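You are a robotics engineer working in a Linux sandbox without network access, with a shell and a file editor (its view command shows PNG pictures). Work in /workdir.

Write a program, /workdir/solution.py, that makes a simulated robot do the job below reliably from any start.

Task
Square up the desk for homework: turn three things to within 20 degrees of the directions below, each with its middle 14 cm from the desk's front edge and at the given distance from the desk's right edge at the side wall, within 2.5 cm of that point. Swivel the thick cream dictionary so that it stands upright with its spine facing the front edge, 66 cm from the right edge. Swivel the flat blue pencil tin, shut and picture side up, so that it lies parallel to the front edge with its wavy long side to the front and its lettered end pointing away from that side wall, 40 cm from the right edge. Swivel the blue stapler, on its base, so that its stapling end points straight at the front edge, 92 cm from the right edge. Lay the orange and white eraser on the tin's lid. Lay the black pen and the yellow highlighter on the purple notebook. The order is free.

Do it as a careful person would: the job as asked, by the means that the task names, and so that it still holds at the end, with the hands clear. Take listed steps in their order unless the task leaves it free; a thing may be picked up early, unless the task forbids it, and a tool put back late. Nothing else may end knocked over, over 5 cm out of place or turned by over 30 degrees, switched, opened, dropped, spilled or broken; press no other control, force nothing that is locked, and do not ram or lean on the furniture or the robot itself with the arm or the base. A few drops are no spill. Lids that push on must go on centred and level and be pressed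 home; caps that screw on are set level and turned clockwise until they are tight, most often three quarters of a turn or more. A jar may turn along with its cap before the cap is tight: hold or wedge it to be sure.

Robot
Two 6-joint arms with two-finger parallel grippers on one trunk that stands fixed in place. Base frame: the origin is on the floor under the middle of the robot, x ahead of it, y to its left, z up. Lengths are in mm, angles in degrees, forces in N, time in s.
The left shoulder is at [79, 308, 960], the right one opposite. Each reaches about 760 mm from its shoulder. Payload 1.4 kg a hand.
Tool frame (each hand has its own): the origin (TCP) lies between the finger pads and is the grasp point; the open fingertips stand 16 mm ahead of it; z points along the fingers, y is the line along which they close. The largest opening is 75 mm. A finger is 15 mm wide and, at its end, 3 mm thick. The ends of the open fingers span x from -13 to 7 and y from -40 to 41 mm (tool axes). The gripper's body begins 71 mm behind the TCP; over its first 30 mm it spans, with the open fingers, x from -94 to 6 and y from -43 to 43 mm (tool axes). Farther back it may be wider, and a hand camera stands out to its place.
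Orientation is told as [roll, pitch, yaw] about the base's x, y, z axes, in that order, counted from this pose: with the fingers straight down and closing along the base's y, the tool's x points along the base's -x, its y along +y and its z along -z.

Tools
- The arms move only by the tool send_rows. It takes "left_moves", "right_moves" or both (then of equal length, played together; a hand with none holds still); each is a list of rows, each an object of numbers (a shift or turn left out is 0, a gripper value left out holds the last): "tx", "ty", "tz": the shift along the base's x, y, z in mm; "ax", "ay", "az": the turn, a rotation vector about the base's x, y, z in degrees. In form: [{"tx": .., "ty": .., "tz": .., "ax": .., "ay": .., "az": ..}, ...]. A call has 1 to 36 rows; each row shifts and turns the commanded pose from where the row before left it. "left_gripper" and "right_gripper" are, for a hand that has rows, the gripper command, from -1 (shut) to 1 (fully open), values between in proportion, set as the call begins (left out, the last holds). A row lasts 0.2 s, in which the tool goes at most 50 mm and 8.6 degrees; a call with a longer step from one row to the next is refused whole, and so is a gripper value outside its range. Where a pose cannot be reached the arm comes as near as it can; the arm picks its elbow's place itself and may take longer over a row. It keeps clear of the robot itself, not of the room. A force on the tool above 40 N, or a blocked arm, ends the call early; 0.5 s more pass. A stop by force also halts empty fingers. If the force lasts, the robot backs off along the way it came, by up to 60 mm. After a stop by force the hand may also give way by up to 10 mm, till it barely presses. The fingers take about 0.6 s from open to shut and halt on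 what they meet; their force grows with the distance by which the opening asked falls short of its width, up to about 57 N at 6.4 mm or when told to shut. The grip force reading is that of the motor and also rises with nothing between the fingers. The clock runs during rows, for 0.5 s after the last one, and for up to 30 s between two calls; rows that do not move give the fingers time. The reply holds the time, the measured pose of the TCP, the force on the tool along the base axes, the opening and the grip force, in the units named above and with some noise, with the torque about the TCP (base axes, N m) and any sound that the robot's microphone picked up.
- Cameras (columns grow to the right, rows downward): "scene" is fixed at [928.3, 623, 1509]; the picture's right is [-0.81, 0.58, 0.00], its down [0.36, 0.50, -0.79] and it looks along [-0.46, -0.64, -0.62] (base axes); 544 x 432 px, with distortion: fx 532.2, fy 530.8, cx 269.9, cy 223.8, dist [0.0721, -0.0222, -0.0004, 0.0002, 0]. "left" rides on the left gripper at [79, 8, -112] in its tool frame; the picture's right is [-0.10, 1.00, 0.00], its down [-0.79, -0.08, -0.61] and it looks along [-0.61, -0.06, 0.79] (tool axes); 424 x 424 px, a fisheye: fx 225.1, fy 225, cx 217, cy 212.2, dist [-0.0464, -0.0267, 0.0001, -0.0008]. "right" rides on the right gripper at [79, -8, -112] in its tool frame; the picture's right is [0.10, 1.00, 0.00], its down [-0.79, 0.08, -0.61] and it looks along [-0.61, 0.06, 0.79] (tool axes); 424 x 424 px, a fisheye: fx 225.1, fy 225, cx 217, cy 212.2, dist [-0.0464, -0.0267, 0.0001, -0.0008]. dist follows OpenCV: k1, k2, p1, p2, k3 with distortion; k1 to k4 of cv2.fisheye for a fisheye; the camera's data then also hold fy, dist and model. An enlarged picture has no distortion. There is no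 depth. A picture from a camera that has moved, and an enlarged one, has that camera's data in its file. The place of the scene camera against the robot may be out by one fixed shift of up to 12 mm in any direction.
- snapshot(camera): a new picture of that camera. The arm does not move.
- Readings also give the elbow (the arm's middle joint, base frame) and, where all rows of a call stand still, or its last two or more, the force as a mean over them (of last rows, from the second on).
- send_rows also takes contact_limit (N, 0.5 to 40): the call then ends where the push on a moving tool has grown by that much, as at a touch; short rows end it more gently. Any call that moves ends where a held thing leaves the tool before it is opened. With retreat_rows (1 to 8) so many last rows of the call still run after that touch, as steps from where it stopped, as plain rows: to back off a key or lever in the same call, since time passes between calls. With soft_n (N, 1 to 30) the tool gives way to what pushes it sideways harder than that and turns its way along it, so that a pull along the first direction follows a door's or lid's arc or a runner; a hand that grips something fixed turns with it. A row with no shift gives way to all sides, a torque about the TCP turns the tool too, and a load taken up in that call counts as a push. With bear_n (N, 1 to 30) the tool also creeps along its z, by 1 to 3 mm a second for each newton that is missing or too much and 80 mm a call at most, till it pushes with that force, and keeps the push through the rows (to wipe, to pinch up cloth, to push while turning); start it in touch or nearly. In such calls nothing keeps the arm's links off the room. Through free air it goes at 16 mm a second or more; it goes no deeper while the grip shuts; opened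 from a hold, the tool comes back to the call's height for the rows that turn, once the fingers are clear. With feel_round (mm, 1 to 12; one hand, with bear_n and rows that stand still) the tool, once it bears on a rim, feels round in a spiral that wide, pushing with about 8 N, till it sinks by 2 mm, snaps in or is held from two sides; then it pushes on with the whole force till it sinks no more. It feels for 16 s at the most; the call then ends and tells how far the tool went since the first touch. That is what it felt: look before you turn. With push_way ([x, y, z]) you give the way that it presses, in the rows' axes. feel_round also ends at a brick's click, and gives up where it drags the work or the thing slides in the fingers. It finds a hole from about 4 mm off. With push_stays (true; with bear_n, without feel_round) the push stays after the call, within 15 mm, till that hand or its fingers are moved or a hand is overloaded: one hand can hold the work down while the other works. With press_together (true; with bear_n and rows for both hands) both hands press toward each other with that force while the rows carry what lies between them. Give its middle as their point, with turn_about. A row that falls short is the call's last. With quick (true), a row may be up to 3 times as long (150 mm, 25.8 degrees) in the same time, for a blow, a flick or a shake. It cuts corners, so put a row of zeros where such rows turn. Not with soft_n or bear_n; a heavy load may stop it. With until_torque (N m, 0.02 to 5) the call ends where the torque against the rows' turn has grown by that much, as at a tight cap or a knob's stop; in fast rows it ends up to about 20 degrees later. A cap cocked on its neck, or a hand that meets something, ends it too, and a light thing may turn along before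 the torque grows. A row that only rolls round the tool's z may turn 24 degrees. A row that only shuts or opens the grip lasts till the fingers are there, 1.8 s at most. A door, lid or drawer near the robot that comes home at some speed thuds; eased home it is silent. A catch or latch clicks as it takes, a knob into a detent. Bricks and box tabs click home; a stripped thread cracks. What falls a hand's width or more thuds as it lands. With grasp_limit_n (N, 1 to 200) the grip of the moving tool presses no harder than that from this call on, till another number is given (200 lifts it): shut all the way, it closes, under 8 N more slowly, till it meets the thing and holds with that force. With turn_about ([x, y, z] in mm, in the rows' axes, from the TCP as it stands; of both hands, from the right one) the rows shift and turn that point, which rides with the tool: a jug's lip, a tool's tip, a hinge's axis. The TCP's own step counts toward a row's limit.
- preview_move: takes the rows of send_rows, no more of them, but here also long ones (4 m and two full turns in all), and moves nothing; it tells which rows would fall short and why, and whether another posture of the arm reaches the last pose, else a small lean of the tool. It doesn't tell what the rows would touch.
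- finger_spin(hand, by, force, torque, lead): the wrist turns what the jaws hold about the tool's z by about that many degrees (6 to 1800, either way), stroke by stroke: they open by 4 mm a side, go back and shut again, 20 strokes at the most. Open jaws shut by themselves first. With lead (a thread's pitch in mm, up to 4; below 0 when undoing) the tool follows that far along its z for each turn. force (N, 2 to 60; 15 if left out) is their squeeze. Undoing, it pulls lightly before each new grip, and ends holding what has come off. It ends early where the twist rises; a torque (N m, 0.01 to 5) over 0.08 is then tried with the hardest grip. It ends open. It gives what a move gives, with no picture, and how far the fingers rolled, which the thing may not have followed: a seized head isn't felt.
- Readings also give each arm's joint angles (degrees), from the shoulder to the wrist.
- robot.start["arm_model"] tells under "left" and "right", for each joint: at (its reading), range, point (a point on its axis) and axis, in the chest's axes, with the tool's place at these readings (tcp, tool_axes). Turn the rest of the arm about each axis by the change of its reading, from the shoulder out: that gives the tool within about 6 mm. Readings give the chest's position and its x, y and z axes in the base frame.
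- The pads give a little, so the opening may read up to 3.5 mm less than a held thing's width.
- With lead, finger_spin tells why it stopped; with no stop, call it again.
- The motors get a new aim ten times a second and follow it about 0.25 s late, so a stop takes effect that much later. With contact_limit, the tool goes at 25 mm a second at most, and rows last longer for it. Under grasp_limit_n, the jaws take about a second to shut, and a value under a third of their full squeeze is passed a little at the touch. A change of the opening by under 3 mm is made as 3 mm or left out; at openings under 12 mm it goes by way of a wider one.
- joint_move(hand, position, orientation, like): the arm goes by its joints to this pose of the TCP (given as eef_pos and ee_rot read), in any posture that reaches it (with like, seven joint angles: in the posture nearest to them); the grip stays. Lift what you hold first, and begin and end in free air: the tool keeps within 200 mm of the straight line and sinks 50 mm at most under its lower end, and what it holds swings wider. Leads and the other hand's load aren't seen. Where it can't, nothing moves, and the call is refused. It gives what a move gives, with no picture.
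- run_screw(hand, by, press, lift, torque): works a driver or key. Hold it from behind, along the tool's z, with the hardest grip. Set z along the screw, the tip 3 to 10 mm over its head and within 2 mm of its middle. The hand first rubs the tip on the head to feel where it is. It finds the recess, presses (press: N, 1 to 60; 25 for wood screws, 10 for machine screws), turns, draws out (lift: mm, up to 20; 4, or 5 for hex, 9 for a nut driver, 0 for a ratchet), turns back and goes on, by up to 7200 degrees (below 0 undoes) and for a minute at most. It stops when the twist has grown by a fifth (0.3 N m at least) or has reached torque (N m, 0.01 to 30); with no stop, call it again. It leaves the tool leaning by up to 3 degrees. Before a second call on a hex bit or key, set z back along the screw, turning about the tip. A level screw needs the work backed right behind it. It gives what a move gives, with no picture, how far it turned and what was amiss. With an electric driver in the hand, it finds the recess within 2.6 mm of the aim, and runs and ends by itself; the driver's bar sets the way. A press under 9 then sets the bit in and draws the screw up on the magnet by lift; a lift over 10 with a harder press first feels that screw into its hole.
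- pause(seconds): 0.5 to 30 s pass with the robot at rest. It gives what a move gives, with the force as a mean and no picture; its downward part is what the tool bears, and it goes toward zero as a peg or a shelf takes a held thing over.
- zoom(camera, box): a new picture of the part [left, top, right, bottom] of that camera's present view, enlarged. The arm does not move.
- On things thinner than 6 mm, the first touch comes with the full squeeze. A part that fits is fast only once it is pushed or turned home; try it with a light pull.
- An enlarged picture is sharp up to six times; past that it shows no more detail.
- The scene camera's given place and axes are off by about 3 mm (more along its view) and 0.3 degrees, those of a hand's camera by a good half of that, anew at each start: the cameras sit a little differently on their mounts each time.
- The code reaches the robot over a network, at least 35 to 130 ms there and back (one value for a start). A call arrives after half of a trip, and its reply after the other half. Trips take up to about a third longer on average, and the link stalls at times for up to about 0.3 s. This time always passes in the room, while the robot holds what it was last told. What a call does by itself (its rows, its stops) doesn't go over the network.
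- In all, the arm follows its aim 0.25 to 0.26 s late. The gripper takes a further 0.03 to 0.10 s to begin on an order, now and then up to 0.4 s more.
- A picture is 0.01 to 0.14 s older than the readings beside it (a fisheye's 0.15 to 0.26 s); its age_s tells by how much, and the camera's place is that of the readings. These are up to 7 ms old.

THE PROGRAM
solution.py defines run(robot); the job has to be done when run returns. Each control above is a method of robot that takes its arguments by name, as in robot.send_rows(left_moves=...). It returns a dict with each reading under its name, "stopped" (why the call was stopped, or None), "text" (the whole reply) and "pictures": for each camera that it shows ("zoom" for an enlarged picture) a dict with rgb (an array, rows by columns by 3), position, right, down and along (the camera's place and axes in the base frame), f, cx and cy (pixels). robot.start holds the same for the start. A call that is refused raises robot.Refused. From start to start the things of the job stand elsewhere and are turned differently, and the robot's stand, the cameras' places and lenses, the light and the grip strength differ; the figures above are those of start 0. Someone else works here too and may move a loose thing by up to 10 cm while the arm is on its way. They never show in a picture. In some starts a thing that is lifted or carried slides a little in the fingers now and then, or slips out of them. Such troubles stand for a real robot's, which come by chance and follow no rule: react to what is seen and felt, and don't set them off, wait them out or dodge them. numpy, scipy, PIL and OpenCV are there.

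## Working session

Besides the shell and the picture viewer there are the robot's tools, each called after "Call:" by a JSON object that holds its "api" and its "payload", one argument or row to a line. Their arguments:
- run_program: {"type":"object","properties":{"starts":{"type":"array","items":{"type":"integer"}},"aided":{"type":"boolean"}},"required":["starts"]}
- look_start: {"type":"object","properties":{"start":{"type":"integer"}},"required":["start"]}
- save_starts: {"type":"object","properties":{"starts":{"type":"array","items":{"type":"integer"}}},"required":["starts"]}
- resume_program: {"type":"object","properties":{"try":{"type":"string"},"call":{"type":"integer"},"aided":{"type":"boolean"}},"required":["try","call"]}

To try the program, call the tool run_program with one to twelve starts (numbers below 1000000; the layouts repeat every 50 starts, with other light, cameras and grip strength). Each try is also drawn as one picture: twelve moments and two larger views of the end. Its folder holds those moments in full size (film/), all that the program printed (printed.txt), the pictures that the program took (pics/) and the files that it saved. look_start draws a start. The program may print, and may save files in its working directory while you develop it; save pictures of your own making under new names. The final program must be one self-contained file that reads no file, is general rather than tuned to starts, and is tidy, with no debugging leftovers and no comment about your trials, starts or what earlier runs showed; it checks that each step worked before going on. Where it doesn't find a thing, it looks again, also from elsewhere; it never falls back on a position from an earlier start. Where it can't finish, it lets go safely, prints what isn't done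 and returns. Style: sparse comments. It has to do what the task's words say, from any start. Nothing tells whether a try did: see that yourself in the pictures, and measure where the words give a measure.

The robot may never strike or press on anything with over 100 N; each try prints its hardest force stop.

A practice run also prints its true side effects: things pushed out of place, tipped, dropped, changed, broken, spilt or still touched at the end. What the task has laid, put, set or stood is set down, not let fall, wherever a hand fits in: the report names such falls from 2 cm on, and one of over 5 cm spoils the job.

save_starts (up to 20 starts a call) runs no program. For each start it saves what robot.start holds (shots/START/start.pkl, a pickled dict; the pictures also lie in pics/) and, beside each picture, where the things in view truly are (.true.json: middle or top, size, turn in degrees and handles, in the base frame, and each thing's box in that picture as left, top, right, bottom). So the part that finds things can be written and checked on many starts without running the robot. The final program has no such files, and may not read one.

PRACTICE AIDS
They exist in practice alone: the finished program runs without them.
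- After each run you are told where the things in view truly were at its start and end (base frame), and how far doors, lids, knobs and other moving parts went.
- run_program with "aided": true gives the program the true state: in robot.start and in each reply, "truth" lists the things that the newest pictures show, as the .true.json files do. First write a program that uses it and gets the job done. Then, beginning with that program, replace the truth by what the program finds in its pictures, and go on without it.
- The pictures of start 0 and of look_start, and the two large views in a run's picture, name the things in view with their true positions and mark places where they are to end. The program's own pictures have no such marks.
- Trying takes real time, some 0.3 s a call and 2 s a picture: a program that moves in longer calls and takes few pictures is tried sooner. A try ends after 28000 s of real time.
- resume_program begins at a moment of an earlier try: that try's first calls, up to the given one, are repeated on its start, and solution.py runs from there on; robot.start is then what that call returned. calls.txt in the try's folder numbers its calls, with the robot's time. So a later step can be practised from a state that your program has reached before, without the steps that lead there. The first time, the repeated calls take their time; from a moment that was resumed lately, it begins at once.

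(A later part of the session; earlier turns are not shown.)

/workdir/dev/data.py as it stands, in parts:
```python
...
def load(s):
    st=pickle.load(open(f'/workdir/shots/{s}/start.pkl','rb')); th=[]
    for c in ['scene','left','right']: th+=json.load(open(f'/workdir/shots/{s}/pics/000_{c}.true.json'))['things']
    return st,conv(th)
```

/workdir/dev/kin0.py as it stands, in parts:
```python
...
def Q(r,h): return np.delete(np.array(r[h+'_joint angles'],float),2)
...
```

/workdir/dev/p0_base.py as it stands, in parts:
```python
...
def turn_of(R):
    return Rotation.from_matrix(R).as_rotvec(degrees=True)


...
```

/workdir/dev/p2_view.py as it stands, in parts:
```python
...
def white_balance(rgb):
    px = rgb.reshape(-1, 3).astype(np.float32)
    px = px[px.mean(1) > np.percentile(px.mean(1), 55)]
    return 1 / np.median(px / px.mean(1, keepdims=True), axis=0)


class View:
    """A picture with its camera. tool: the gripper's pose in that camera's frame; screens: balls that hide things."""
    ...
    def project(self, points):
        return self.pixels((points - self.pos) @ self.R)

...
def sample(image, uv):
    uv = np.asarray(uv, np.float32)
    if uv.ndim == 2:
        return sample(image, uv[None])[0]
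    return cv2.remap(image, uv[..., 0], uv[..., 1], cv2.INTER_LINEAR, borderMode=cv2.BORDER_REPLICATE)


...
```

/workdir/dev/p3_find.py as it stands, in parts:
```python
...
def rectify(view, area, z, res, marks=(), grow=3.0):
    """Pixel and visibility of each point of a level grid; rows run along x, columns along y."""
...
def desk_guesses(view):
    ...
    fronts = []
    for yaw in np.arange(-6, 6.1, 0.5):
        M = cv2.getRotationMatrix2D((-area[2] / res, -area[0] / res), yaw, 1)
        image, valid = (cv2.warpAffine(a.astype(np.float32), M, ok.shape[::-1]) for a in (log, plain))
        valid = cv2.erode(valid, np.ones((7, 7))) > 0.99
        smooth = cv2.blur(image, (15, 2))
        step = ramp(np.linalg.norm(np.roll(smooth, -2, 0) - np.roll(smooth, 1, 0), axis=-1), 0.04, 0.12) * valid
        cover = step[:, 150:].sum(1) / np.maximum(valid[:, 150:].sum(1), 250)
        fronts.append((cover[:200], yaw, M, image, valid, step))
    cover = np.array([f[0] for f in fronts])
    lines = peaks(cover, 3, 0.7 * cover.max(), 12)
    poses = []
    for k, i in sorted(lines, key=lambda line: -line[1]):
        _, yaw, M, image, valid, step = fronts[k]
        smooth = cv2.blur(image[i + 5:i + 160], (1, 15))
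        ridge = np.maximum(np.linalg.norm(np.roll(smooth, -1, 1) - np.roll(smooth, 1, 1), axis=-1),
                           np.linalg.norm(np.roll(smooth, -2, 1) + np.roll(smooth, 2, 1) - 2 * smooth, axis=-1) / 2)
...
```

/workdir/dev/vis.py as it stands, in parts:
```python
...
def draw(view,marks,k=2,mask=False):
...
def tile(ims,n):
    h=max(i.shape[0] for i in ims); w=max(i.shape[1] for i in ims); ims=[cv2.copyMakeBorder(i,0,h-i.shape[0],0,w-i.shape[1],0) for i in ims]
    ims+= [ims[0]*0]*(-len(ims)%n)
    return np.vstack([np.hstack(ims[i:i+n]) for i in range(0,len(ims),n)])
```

```bash
cd /workdir/dev && cat vis.py data.py kin0.py t5.py collect.py
```

```text
exec(''.join(open(f'/workdir/dev/{n}.py').read() for n in ('p0_base','p1_shapes','p2_view','p3_find')))
import pickle,kin0
from data import *
np.set_printoptions(suppress=True,linewidth=200,precision=1)
def draw(view,marks,k=2,mask=False):
    im=np.clip(255*(view.rgb/255)**.75,0,255).astype(np.uint8)[:,:,::-1]; im=cv2.resize(im,None,fx=k,fy=k,interpolation=cv2.INTER_CUBIC)
    for m in marks:
        e=m.measure(view,marks,4)
        if e is None: continue
        uv=view.project(placed(e[0],m.pose,m.z))
        for a,b,w in zip(uv,e[1],e[3]):
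            good=w>.5 and np.linalg.norm(a-b)<1.5
            cv2.circle(im,tuple(int(round(v)) for v in (a+.5)*k-.5),1,(0,255,0) if good else (0,0,255),-1)
    return im
def truthmarks(T):
    T={k:v.copy() for k,v in T.items()}
    off={'highlighter':(5.5,0),'pen':(-4,1.0),'notebook':(0,-3.5),'tin':(0,1.0)}
    for k,o in off.items():
        if k in T: T[k][:2]+=(about_z(T[k][2])@[*o,0])[:2]
    return [Mark(k,v) for k,v in T.items()]
def handview(pic,h,r,gain):
    p,R=kin0.pose(r,h); v=View(pic,gain); return View(pic,gain,((p-v.pos)@v.R,v.R.T@R),r[h+'_gripper_width'])
def tile(ims,n):
    h=max(i.shape[0] for i in ims); w=max(i.shape[1] for i in ims); ims=[cv2.copyMakeBorder(i,0,h-i.shape[0],0,w-i.shape[1],0) for i in ims]
    ims+= [ims[0]*0]*(-len(ims)%n)
    return np.vstack([np.hstack(ims[i:i+n]) for i in range(0,len(ims),n)])
import pickle,json,os,numpy as np
ALL=sorted(int(x) for x in os.listdir('/workdir/shots') if os.path.exists(f'/workdir/shots/{x}/start.pkl'))
NAMES={'book':'book','blue pencil tin':'tin','stapler':'stapler','eraser':'eraser','pen':'pen','highlighter':'highlighter','notebook':'notebook'}
def conv(things):
    T={}
    for t in things:
        if t['name'] in NAMES: T[NAMES[t['name']]]=np.array([*t['centre'][:2],t['yaw']+(90 if t['name'] in('book','notebook') else 0)],float)
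        if t['name']=='desk front strip': T['desk']=np.array([t['top'][0]-135,t['top'][1]-690,0.])
    return T
def load(s):
    st=pickle.load(open(f'/workdir/shots/{s}/start.pkl','rb')); th=[]
    for c in ['scene','left','right']: th+=json.load(open(f'/workdir/shots/{s}/pics/000_{c}.true.json'))['things']
    return st,conv(th)
import numpy as np
from scipy.spatial.transform import Rotation as Rot
DOWN=np.diag([-1.,1.,-1.])
def rotv(v): return Rot.from_rotvec(v,degrees=True).as_matrix()
def vecof(R): return Rot.from_matrix(R).as_rotvec(degrees=True)
def rpy(a): return Rot.from_euler('xyz',a,degrees=True).as_matrix()@DOWN
SIDE={'right':1.,'left':-1.}
def fk(hand,q):
    q=np.radians(q); M=np.array([1,SIDE[hand],1])
    er=np.array([np.cos(q[0]),np.sin(q[0]),0]); ez=np.array([0,0,1.]); et=np.cross(ez,er)
    d=lambda a: np.sin(a)*er+np.cos(a)*ez
    S=np.array([60,-300,960.])+20*er; E=S+264*d(q[1]); K=E+252.3*d(q[1]+q[2]-np.radians(13.77))
    d5=d(q[1]+q[2]+q[3]); W=K+74*d5; a=np.cross(et,d5)
    z=np.sin(q[4])*d5+np.cos(q[4])*et
    x=np.cos(q[5])*a+np.sin(q[5])*np.cross(z,a)
    p=W+166.3*z+44.3*x
    x,z=x*M,z*M
    return p*M,np.stack([x,np.cross(z,x),z],1)
def ik(hand,p,R):
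    M=np.array([1,SIDE[hand],1]); x,z=R[:,0]*M,R[:,2]*M
    W=p*M-166.3*z-44.3*x-[60,-300,960.]
    q1=np.arctan2(W[1],W[0]); er=np.array([np.cos(q1),np.sin(q1),0]); ez=np.array([0,0,1.]); et=np.cross(ez,er)
    q5=np.arccos(np.clip(z@et,-1,1)); pit=np.arctan2(z@er,z[2])%(2*np.pi)
    d5=np.sin(pit)*er+np.cos(pit)*ez; a=np.cross(et,d5)
    q6=np.arctan2(x@np.cross(z,a),x@a)
    r,h=W@er-20-74*np.sin(pit),W[2]-74*np.cos(pit)
    c=(r*r+h*h-264**2-252.3**2)/(2*264*252.3)
    if abs(c)>1: return None
    b=np.arccos(c); q2=np.arctan2(r,h)-np.arctan2(252.3*np.sin(b),264+252.3*np.cos(b)); q3=b+np.radians(13.77)
    return np.degrees([q1,q2,q3,pit-q2-q3,q5,q6])
def Q(r,h): return np.delete(np.array(r[h+'_joint angles'],float),2)
def pose(r,h): return np.array(r[h+'_eef_pos'],float),rpy(r[h+'_ee_rot'])
from vis import *
import time,sys
cams=pickle.load(open('scenecams.pkl','rb')); bad=[]; E={}
for s in ALL:
    st,T=load(s); pic=st['pictures']['scene']; v=View(pic,white_balance(pic['rgb'])); v.pos,v.R=cams[s]; TM={m.name:m for m in truthmarks(T)}
    t0=time.time(); g=desk_guesses(v); msg=''
    e=g[0]-T['desk']; E.setdefault('desk',[]).append(e)
    if np.abs(e).max()>5: msg+=f' desk {[(a-T["desk"]).round().tolist() for a in g]}'
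    d=T['desk']; area=(d[0]-10,d[0]+360,d[1]-10,d[1]+1200); M=[]
    for n in ('book','notebook','tin','stapler','highlighter','eraser','pen'):
        m=spot(v,n,area,0,M)
        if m is None: TM[n].measure(v,list(TM.values()),4); msg+=f' {n} none(seen {TM[n].seen:.2f} sup {TM[n].support:.2f})'; continue
        M.append(m); e=m.pose-TM[n].pose; e[2]=wrap(e[2],m.shape.ends)
        f=facing(v,m,M)
        if np.abs(e).max()>5 or m.support<.65: msg+=f' {n} {e} sup {m.support:.2f} seen {m.seen:.2f} f {f:.2f}'
        else: E.setdefault(n,[]).append(np.r_[e,f,m.support])
    if msg: print(s,msg); bad.append(draw(v,M,1))
print(time.time()-t0)
for n,e in E.items(): print(n,np.mean(e,0).round(2).tolist(),np.std(e,0).round(2).tolist(),np.min(e,0)[3:].round(2).tolist())
cv2.imwrite('../v/m.png',tile(bad[:9],3))
import pickle
def run(robot):
    log=[('start',None,None,robot.start)]
    T={t['name']:t for t in robot.start['truth']}
    rng=np.random.default_rng(int(robot.start['pictures']['scene']['f']*10))
    cmd={h:pose(robot.start,h) for h in SIDE}
    def go(h,p,R,g=None,tail=0,step=35,tag='move'):
        p0,R0=cmd[h]; d=p-p0; v=vecof(R@R0.T)
        n=int(max(1,np.ceil(np.linalg.norm(d)/step),np.ceil(np.linalg.norm(v)/step*5)))
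        rows=[dict(zip(['tx','ty','tz','ax','ay','az'],map(float,np.r_[d,v]/n)))]*n+[{'tx':0}]*tail
        kw={h+'_moves':rows}
        if g is not None: kw[h+'_gripper']=g
        r=robot.send_rows(**kw); cmd[h]=(p,R); log.append((tag,h,cmd[h],r))
        if r['stopped']: print('stopped',r['stopped'])
        return r
    def snap(h): log.append(('snap',h,cmd[h],robot.snapshot(camera=h)))
    sc=robot.start['pictures']['scene']
    def zoom(P,half):
        d=np.array(P)-sc['position']; z=d@sc['along']; u=sc['cx']+sc['f']*(d@sc['right'])/z; v=sc['cy']+sc['f']*(d@sc['down'])/z; s=half*sc['f']/z
        u=np.clip(u,s,544-s); v=np.clip(v,.8*s,432-.8*s)
        try: log.append(('zoom',None,None,robot.zoom(camera='scene',box=[float(round(a,1)) for a in (u-s,v-s*.8,u+s,v+s*.8)])))
        except robot.Refused as e: print('refused',e,u,v,s)
    fx=T['desk front strip']['top'][0]-135; fy=T['desk front strip']['top'][1]-690
    zoom([fx+130,fy+130,780],260); zoom([fx+120,fy+470,780],260); zoom(T['book']['centre'],220); zoom(T['stapler']['centre'],160)
    h='right'; home=cmd[h]; c=np.array([fx+100,fy+260,880]); R=rpy([0,-25,0]); go(h,c,R); snap(h)
    for k in range(30):
        p=c+rng.uniform(-25,25,3) if k%3==0 else cmd[h][0]+rng.uniform(-4,4,3)
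        go(h,p,rpy(np.array([0,-25,0])+rng.uniform(-3,3,3)) if k%3==0 else cmd[h][1],step=8,tag='slow')
    go(h,*home)
    h='left'; home=cmd[h]; S=np.array(T['stapler']['centre'])
    for d,yaw in (([-20,20,100],-50),([-50,0,110],0),([-30,30,110],-90)):
        p=S+d; R=rpy([0,-25,yaw])
        if ik(h,p,R) is not None: go(h,p,R,tail=1); snap(h)
    go(h,*home)
    c=np.array([fx+60,fy+1150,830.]); R=rpy([0,-25,20]); go(h,c+[0,0,120],R); go(h,c,R,g=-.3); go(h,c-[0,0,20],R,step=8); snap(h)
    for k in range(10): go(h,cmd[h][0]-[0,0,3.5],R,tail=2,tag='touch')
    snap(h); go(h,c+[0,0,120],R)
    pickle.dump(log,open('log.pkl','wb'))
```

```bash
cd /workdir/dev && python - <<'E'
import re
s=open('p3_find.py').read()
s=s.replace("fronts.append((cover[:200], yaw, M, image, valid, step))","cover[:20] = 0\n        fronts.append((cover[:200], yaw, M, image, valid, step))")
open('p3_find.py','w').write(s)
E
time python t5.py 2>&1 | tail -70
```

```text
0  eraser [1.5 0.9 6.2] sup 0.95 seen 1.00 f 1.00
1  stapler [ 0.   5.1 -0.6] sup 0.96 seen 1.00 f -0.00 eraser [  6.7  24.4 114.6] sup 0.61 seen 1.00 f 1.00
3  desk [[0.0, 30.0, -0.0], [0.0, 2.0, -0.0]] tin none(seen 0.50 sup 0.96) eraser [ 2.8  3.1 15.5] sup 0.90 seen 1.00 f 1.00
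6  tin none(seen 1.00 sup 0.94) eraser [-26.4   2.9 169.4] sup 0.82 seen 1.00 f -0.53
7  eraser [  3.8   1.7 -16.8] sup 0.80 seen 1.00 f 1.00
9  pen [ 0.2 -5.3 -0.4] sup 0.97 seen 1.00 f 0.00
10  eraser [  6.2 -27.5 175.9] sup 0.61 seen 0.77 f -0.00
11  pen [ -7.8 -10.7   0.8] sup 0.94 seen 1.00 f 0.00
13  tin none(seen 1.00 sup 0.91)
16  pen [ 0.4 -6.5 -0.1] sup 0.92 seen 1.00 f 0.00
17  stapler [-3.   8.6 -1. ] sup 0.83 seen 1.00 f -0.00 eraser [ 2.7  0.3 -8.1] sup 0.72 seen 1.00 f 1.00
19  eraser none(seen 0.38 sup 0.00)
50  eraser [1.4 0.6 6.1] sup 0.94 seen 1.00 f 1.00 pen [-45.4 681.8  20.1] sup 0.55 seen 1.00 f 0.00
51  highlighter [-1.3 -5.6 -0.5] sup 0.98 seen 1.00 f 0.00 eraser [-0.4 -9.5 -6.4] sup 0.72 seen 1.00 f 1.00 pen [-35.8 756.   12.6] sup 0.64 seen 1.00 f 0.00
52  eraser [-11.9 -23.5 172.3] sup 0.79 seen 1.00 f -1.00
55  pen [-3.  -5.4  1. ] sup 0.96 seen 1.00 f 0.00
56  stapler [  7.2  -5.2 175.5] sup 0.80 seen 1.00 f -0.01 eraser [ 1.9 -1.4 -9. ] sup 0.92 seen 1.00 f 0.78
57  eraser [ 2.6  1.4 -6.9] sup 0.87 seen 1.00 f 1.00
58  book [  2.8   3.  179.7] sup 0.92 seen 1.00 f 0.00 eraser [0.3 0.7 1.6] sup 0.64 seen 1.00 f 1.00 pen [ 0.2 -8.8 -0.6] sup 0.96 seen 1.00 f 0.00
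60  eraser [  3.7 -20.8 176.9] sup 0.79 seen 1.00 f -1.00
61  book [  4.1   4.  179.9] sup 0.93 seen 1.00 f 0.00
62  eraser [-20.5  -8.4 179.5] sup 0.94 seen 1.00 f -1.00
63  highlighter [-0.7 -7.5 -0.4] sup 0.96 seen 1.00 f 0.00 eraser none(seen 0.67 sup 0.90) pen [-2.1 -9.5  0.9] sup 0.99 seen 1.00 f 0.00
64  eraser [ -26.4   -0.4 -178.3] sup 0.86 seen 1.00 f -0.82 pen [-47.3 701.9  -4.4] sup 0.62 seen 1.00 f 0.00
66  eraser [ 1.7 -2.6  7. ] sup 0.73 seen 1.00 f 1.00 pen [  0.6 -11.3  -0.3] sup 0.93 seen 1.00 f 0.00
67  eraser [-14.8 -14.5 178.5] sup 0.71 seen 1.00 f -1.00
100  book [  5.7   6.6 179.9] sup 0.87 seen 1.00 f 0.00 eraser [ 1.7  3.6 14.8] sup 0.86 seen 1.00 f 1.00
101  desk [[2.0, 36.0, -0.0], [2.0, 186.0, -0.0]] highlighter [-0.8 -5.7 -0.2] sup 0.98 seen 1.00 f 0.00 eraser [ 3.3 -6.   5.3] sup 0.77 seen 1.00 f 0.97 pen [-1.2 -8.5  0.3] sup 0.98 seen 1.00 f 0.00
103  eraser [ -19.3   -2.9 -173.3] sup 0.72 seen 1.00 f -0.91
106  eraser [3.1 0.8 8. ] sup 0.88 seen 1.00 f 0.75
107  book [  3.3   3.4 179.2] sup 0.86 seen 1.00 f 0.00 eraser none(seen 0.18 sup 0.00)
109  eraser [   6.7   23.1 -179.4] sup 1.00 seen 1.00 f -1.00 pen [ 0.2 -5.5 -0.5] sup 0.98 seen 1.00 f 0.00
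110  eraser [-2.   2.5  5.5] sup 0.77 seen 0.91 f 0.05 pen [0.2 6.7 0.5] sup 0.99 seen 1.00 f 0.00
111  book [  6.    6.1 179.7] sup 0.89 seen 1.00 f 0.00 eraser [  11.8  -23.  -108.8] sup 0.62 seen 1.00 f 0.87 pen [ -9.2 -12.8   0.6] sup 0.93 seen 1.00 f 0.00
114  eraser none(seen 0.89 sup 0.91)
115  pen [ 1.1 -5.1 -0.1] sup 0.97 seen 1.00 f 0.00
116  desk [[5.0, -7.0, 0.0], [2.0, 283.0, 0.0]] pen [  1.1 -12.5   0.1] sup 0.91 seen 1.00 f 0.00
117  eraser [-14.6 -14.7 177.2] sup 0.78 seen 1.00 f -1.00
119  eraser [-1.3  1.7 -5.2] sup 0.62 seen 1.00 f 1.00
3.264805793762207
desk [0.82, 1.89, -0.02] [1.46, 6.53, 0.16] []
book [0.55, 0.76, -0.23, 0.56, 0.9] [1.04, 1.17, 0.23, 0.46, 0.05] [0.0, 0.69]
notebook [0.9, 0.81, 0.06, 0.0, 0.98] [0.56, 0.86, 0.3, 0.0, 0.02] [0.0, 0.9]
tin [-0.82, -1.29, -0.12, 1.41, 0.96] [0.52, 0.51, 0.16, 0.27, 0.01] [0.48, 0.93]
stapler [0.22, 0.2, -0.04, -0.03, 0.98] [0.85, 1.31, 0.28, 0.03, 0.05] [-0.16, 0.69]
highlighter [-1.03, -1.17, -0.69, 0.0, 0.96] [0.49, 1.23, 0.36, 0.0, 0.02] [0.0, 0.92]
pen [0.12, -1.92, 0.0, 0.0, 0.97] [0.73, 1.81, 0.39, 0.0, 0.02] [0.0, 0.92]
eraser [0.23, 0.04, 0.36, 0.92, 0.81] [1.22, 2.03, 3.13, 0.19, 0.08] [0.2, 0.67]
real	3m4.740s
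user	3m0.772s
sys	0m3.647s
```

```bash
cd /workdir/dev && cat > t6.py <<'E'
from vis import *
cams=pickle.load(open('scenecams.pkl','rb')); ims=[]
for s in (3,101,116,6,13,56):
    st,T=load(s); pic=st['pictures']['scene']; v=View(pic,white_balance(pic['rgb'])); v.pos,v.R=cams[s]
    d=T['desk']; uv,ok=rectify(v,(d[0]-60,d[0]+400,d[1]-100,d[1]+1100),0,1.6)
    im=np.clip(255*(sample(v.rgb,uv)/255)**.75,0,255).astype(np.uint8)[:,:,::-1]*ok[...,None]
    im=np.ascontiguousarray(im); cv2.circle(im,(62,37),3,(0,0,255),1); cv2.putText(im,str(s),(5,280),0,.6,(0,0,255),2); ims.append(im)
cv2.imwrite('../v/m.png',tile(ims,2))
E
python t6.py
```

```text
(no output)
```

View /workdir/v/m.png

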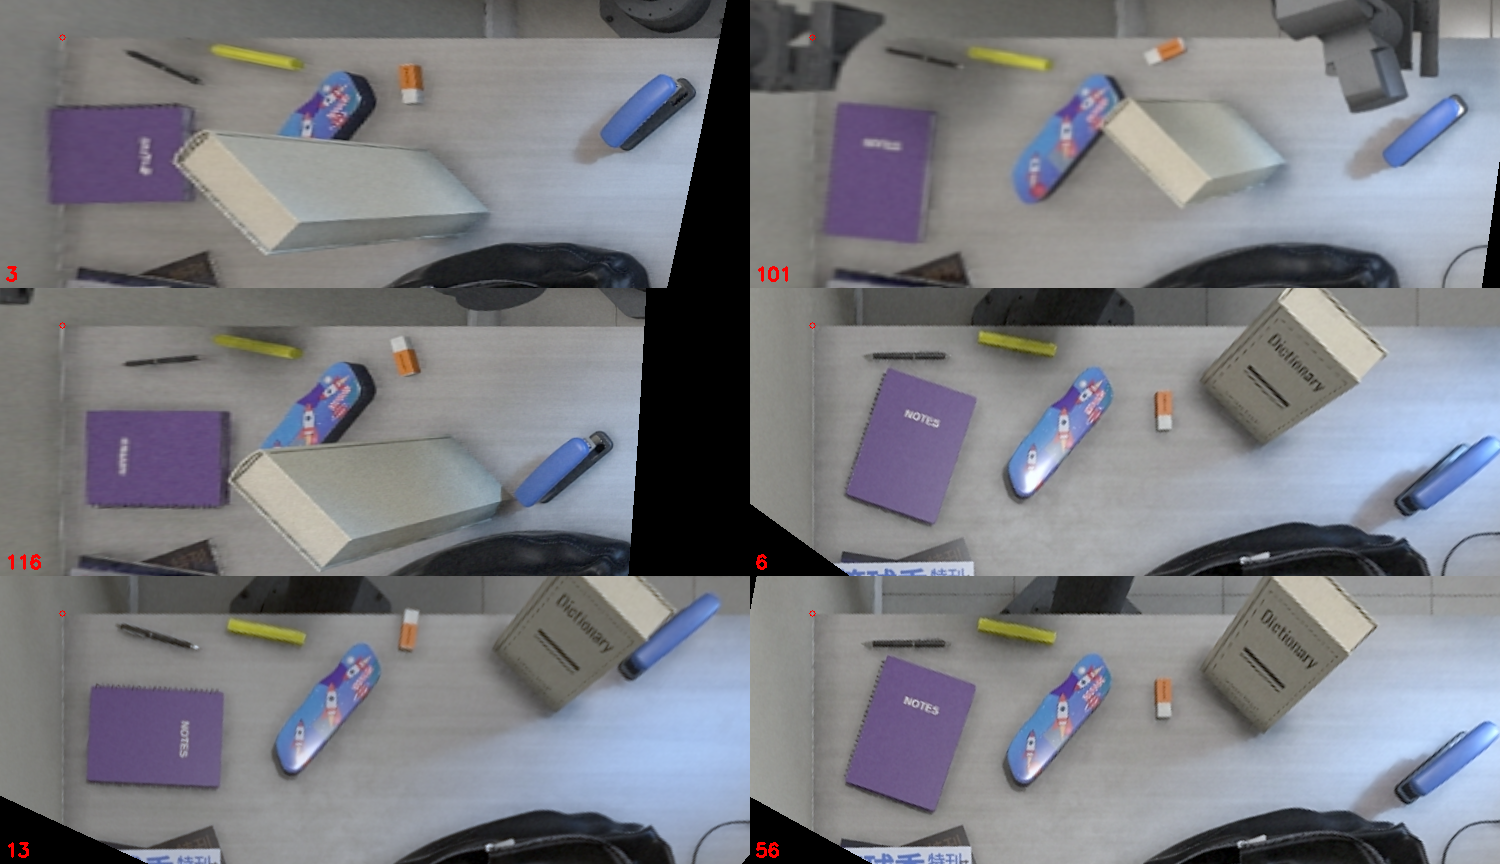

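```bash
cd /workdir/dev && cat > p4_arm.py <<'E'


# ---------------------------------------------------------------- arms

SIDES = {'right': 1.0, 'left': -1.0}
LIMITS = np.array([(-148, 173), (-88, 118), (26, 175), (-88, 88), (2, 178), (-118, 118)], float)
SHOULDER = np.array([60.0, -300.0, 960.0])
UPPER, FORE, WRIST, BEND = 264.0, 252.3, 74.0, np.radians(13.77)
WRIST_TO_TCP = np.array([44.3, 0.0, 166.3])
TIP = np.array([0.0, 0.0, 16.0])
PLAY = np.array([0.2, 0.62, 0.52, 0.42, 0.38, 0.33])
DROOP = np.array([0.1, 0.17, -0.08, 0.08, 0.05, 0.07])
# Balls that fill the hand: x, y, z in the tool frame and radius. Those of a finger count y from its pad.
FINGER_BALLS = np.array([(-1, 2, 12, 5), (-5, 2, 0, 10), (-11, 5, -17, 14), (-19, 10, -37, 20), (-26, 14, -60, 26)])
HAND_BALLS = np.array([(-70, -25, -97, 27), (-70, 25, -97, 27), (-18, -25, -97, 27), (-18, 25, -97, 27),
                       (-44, -55, -92, 25), (-44, 55, -92, 25), (-44, 0, -135, 42), (35, 0, -125, 22),
                       (84, 0, -120, 28)])
FINGERS = 2 * len(FINGER_BALLS)


def arm_axes(heading):
    out = np.stack([np.cos(heading), np.sin(heading), 0 * heading], -1)
    return out, np.cross(UP, out), lambda pitch: np.sin(pitch)[..., None] * out + np.cos(pitch)[..., None] * UP


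def forward(hand, q):
    """Tool position and axes, and the joints from the shoulder to the wrist."""
    q, mirror = np.radians(np.moveaxis(q, -1, 0)), np.array([1, SIDES[hand], 1])
    out, across, ray = arm_axes(q[0])
    last = ray(q[1] + q[2] + q[3])
    links = [SHOULDER + 20 * out, UPPER * ray(q[1]), FORE * ray(q[1] + q[2] - BEND), WRIST * last]
    joints = np.cumsum(np.stack(links, -2), -2) * mirror
    z = np.sin(q[4])[..., None] * last + np.cos(q[4])[..., None] * across
    x = np.cross(across, last)
    x = np.cos(q[5])[..., None] * x + np.sin(q[5])[..., None] * np.cross(z, x)
    R = np.stack([x * mirror, np.cross(z * mirror, x * mirror), z * mirror], -1)
    return joints[..., 3, :] + R @ WRIST_TO_TCP, R, joints


def inverse(hand, p, R):
    """Joint angles for a tool pose; out of reach, the elbow comes out straight, beyond its limit."""
    mirror = np.array([1, SIDES[hand], 1])
    x, z, w = R[..., 0] * mirror, R[..., 2] * mirror, (p - R @ WRIST_TO_TCP) * mirror - SHOULDER
    heading = np.arctan2(w[..., 1], w[..., 0])
    out, across, ray = arm_axes(heading)
    pitch = np.arctan2((z * out).sum(-1), z[..., 2]) % (2 * np.pi)
    normal = np.cross(across, ray(pitch))
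    r, h = (w * out).sum(-1) - 20 - WRIST * np.sin(pitch), w[..., 2] - WRIST * np.cos(pitch)
    elbow = np.arccos(np.clip((r * r + h * h - UPPER ** 2 - FORE ** 2) / (2 * UPPER * FORE), -1, 1))
    lift = np.arctan2(r, h) - np.arctan2(FORE * np.sin(elbow), UPPER + FORE * np.cos(elbow))
    return np.degrees(np.stack([heading, lift, elbow + BEND, pitch - lift - elbow - BEND,
                                np.arccos(np.clip((z * across).sum(-1), -1, 1)),
                                np.arctan2((x * np.cross(z, normal)).sum(-1), (x * normal).sum(-1))], -1))


def slack(q):
    return np.minimum(q - LIMITS[:, 0], LIMITS[:, 1] - q).min(-1)


def balls(hand, q, width):
    """Centres and radii of balls that fill the fingers, the hand and the arm."""
    p, R, joints = forward(hand, q)
    own = np.concatenate([(FINGER_BALLS + [0, width / 2, 0, 0]) * [1, s, 1, 1] for s in (-1, 1)] + [HAND_BALLS])
    _, elbow, knuckle, wrist = np.moveaxis(joints, -2, 0)
    back = -R[..., 2]
    arm = [(wrist, 42), (wrist + 40 * back, 38), (knuckle, 45), (elbow, 55)]
    arm += [(knuckle + t * (elbow - knuckle), 45) for t in (0.25, 0.5, 0.75)]
    centres = np.concatenate([p[..., None, :] + own[:, :3] @ np.swapaxes(R, -1, -2),
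                              np.stack([c for c, _ in arm], -2)], -2)
    return centres, np.r_[own[:, 3], [r for _, r in arm]]
E
sed -i "s/'p3_find')/'p3_find','p4_arm')/" vis.py
cat > t7.py <<'E'
from vis import *
ims=[]
for s in (3,101,6,11):
    st,T=load(s); pic=st['pictures']['scene']; v=View(pic,white_balance(pic['rgb']))
    im=draw(v,[],1.4)
    for h in SIDES:
        q=kin0.Q(st,h); p,R,_=forward(h,q); print(np.abs(p-st[h+'_eef_pos']).max(),np.abs(inverse(h,p,R)-q).max())
        C,r=balls(h,q,75)
        for c,rr in zip(C,r):
            uv=v.project(c); cv2.circle(im,tuple(int(x*1.4) for x in uv),int(1.4*rr*v.f[0]/((c-v.pos)@v.R[:,2])),(0,255,0),1)
    ims.append(im[:420])
cv2.imwrite('../v/m.png',tile(ims,2))
E
python t7.py
```

```text
0.18324631712692963 1.4210854715202004e-14
0.4039653386587361 4.263256414560601e-14
0.3441993469252793 7.105427357601002e-14
0.2661933717804459 4.263256414560601e-14
0.2523179362796384 4.263256414560601e-14
0.5651633816398203 1.4210854715202004e-14
0.22597780983852545 4.263256414560601e-14
0.6175026617200388 2.842170943040401e-14
```

View /workdir/v/m.png

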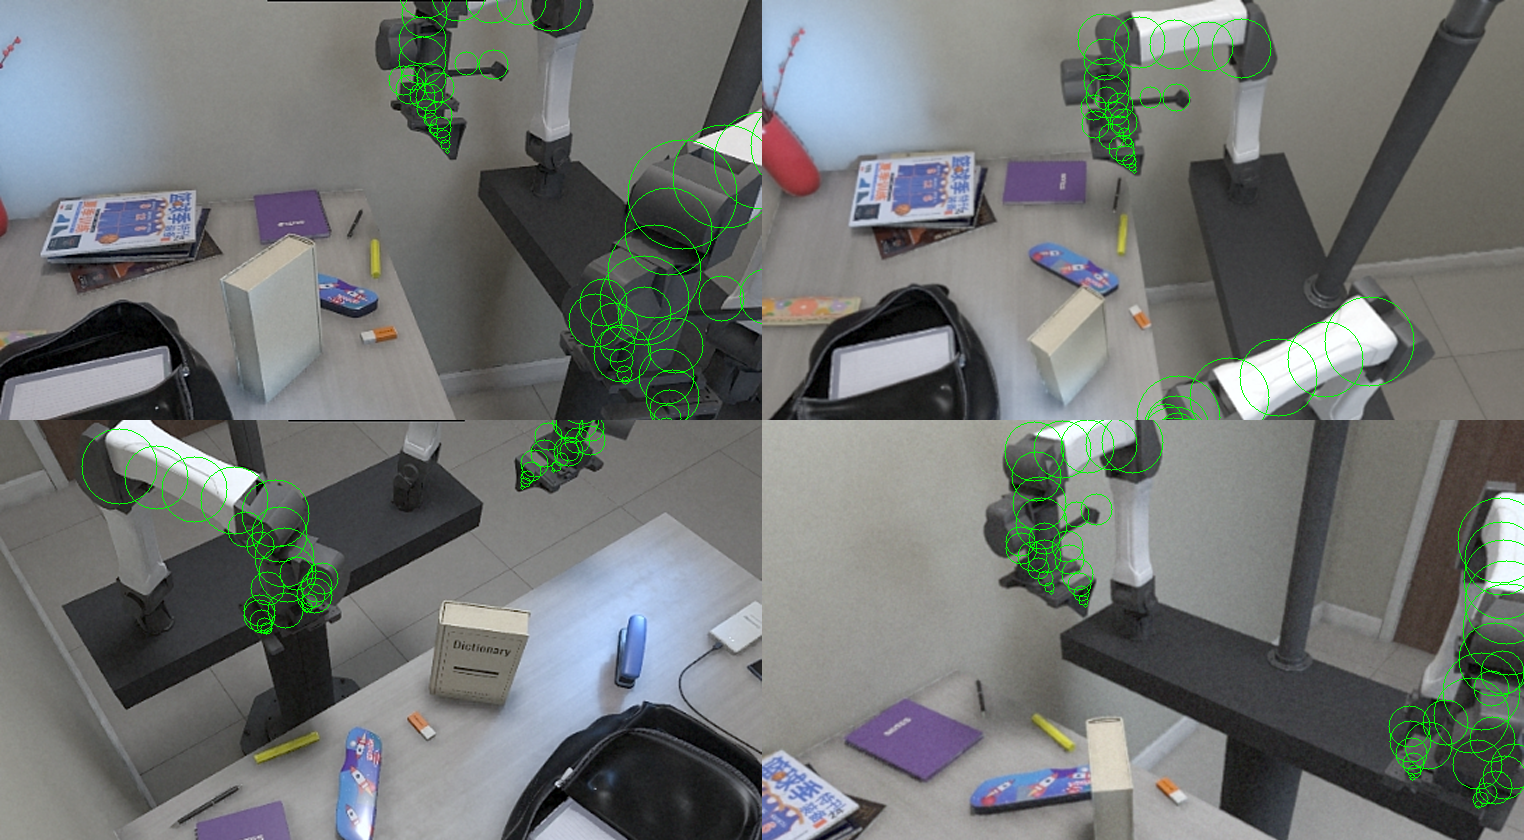

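```bash
cd /workdir/dev && cat > t8.py <<'E'
from vis import *
import glob
np.set_printoptions(precision=2)
def jac(h,q):
    p,R,_=forward(h,q); P,RR,_=forward(h,q+.01*np.eye(6))
    return np.r_[((P-p)/1000).T,np.radians(turn_of(RR@R.T)).T]/np.radians(.01)
for f in sorted(glob.glob('../runs/*/log.pkl')):
    L=pickle.load(open(f,'rb'))
    for hand in SIDES:
        D=[];Tq=[]
        for tag,h,cmd,r in L:
            if h!=hand or tag in('snap','zoom','start') or not isinstance(cmd,tuple) or h+'_force' not in r: continue
            q=kin0.Q(r,h); c=inverse(h,*cmd)
            D.append(np.radians(c-q)); Tq.append(jac(h,q).T@np.r_[r[h+'_force'],r[h+'_torque']])
        if len(D)<10: continue
        D=np.array(D);Tq=np.array(Tq)
        print(f[8:24],hand,len(D),np.array([np.polyfit(D[:,j],Tq[:,j],1)[0] for j in range(6)]),np.array([np.corrcoef(D[:,j],Tq[:,j])[0,1] for j in range(6)]))
E
python t8.py
```

```text
Traceback (most recent call last):
  File "/workdir/dev/t8.py", line 11, in <module>
    for tag,h,cmd,r in L:
        ^^^^^^^^^^^
ValueError: not enough values to unpack (expected 4, got 2)
```

```bash
cd /workdir/dev && sed -i "s#'../runs/\*/log.pkl'#'../runs/00[3-9]*/log.pkl'#" t8.py && python t8.py
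```

```text
003_start1/log.p right 43 [-58.25  25.22 -97.41  45.59  10.99 -16.68] [-0.53  0.35 -0.65  0.42  0.49 -0.59]
003_start1/log.p left 43 [ -23.62   13.57 -106.57   21.75   -2.46   -3.87] [-0.31  0.18 -0.8   0.2  -0.09 -0.19]
003_start2/log.p right 43 [-34.76  15.27 -86.21  18.4   -7.9  -20.7 ] [-0.25  0.16 -0.56  0.14 -0.28 -0.56]
003_start2/log.p left 43 [-48.77  31.57 -43.03  43.65   7.48 -11.91] [-0.33  0.47 -0.42  0.37  0.31 -0.35]
006_start0/log.p right 32 [ -42.53   28.26 -124.6    25.02    1.84  -10.62] [-0.51  0.4  -0.73  0.16  0.13 -0.63]
006_start0/log.p left 18 [ -46.63 -102.21 -119.82   16.42   11.04  -12.75] [-0.35 -0.91 -0.92  0.52  0.24 -0.56]
006_start11/log. right 32 [ -53.11   19.62 -132.03   -1.56   -0.52   -9.56] [-0.69  0.37 -0.74 -0.01 -0.02 -0.69]
006_start11/log. left 18 [-38.17 -85.36 -84.59   0.92 -14.65 -11.15] [-0.45 -0.92 -0.86  0.04 -0.43 -0.72]
006_start112/log right 32 [ -45.7    22.95 -143.93  120.68    2.08   -7.2 ] [-0.54  0.43 -0.77  0.55  0.1  -0.63]
006_start112/log left 18 [ -22.08  -55.86 -108.89   57.71  -14.98  -28.87] [-0.17 -0.39 -0.89  0.55 -0.44 -0.77]
```

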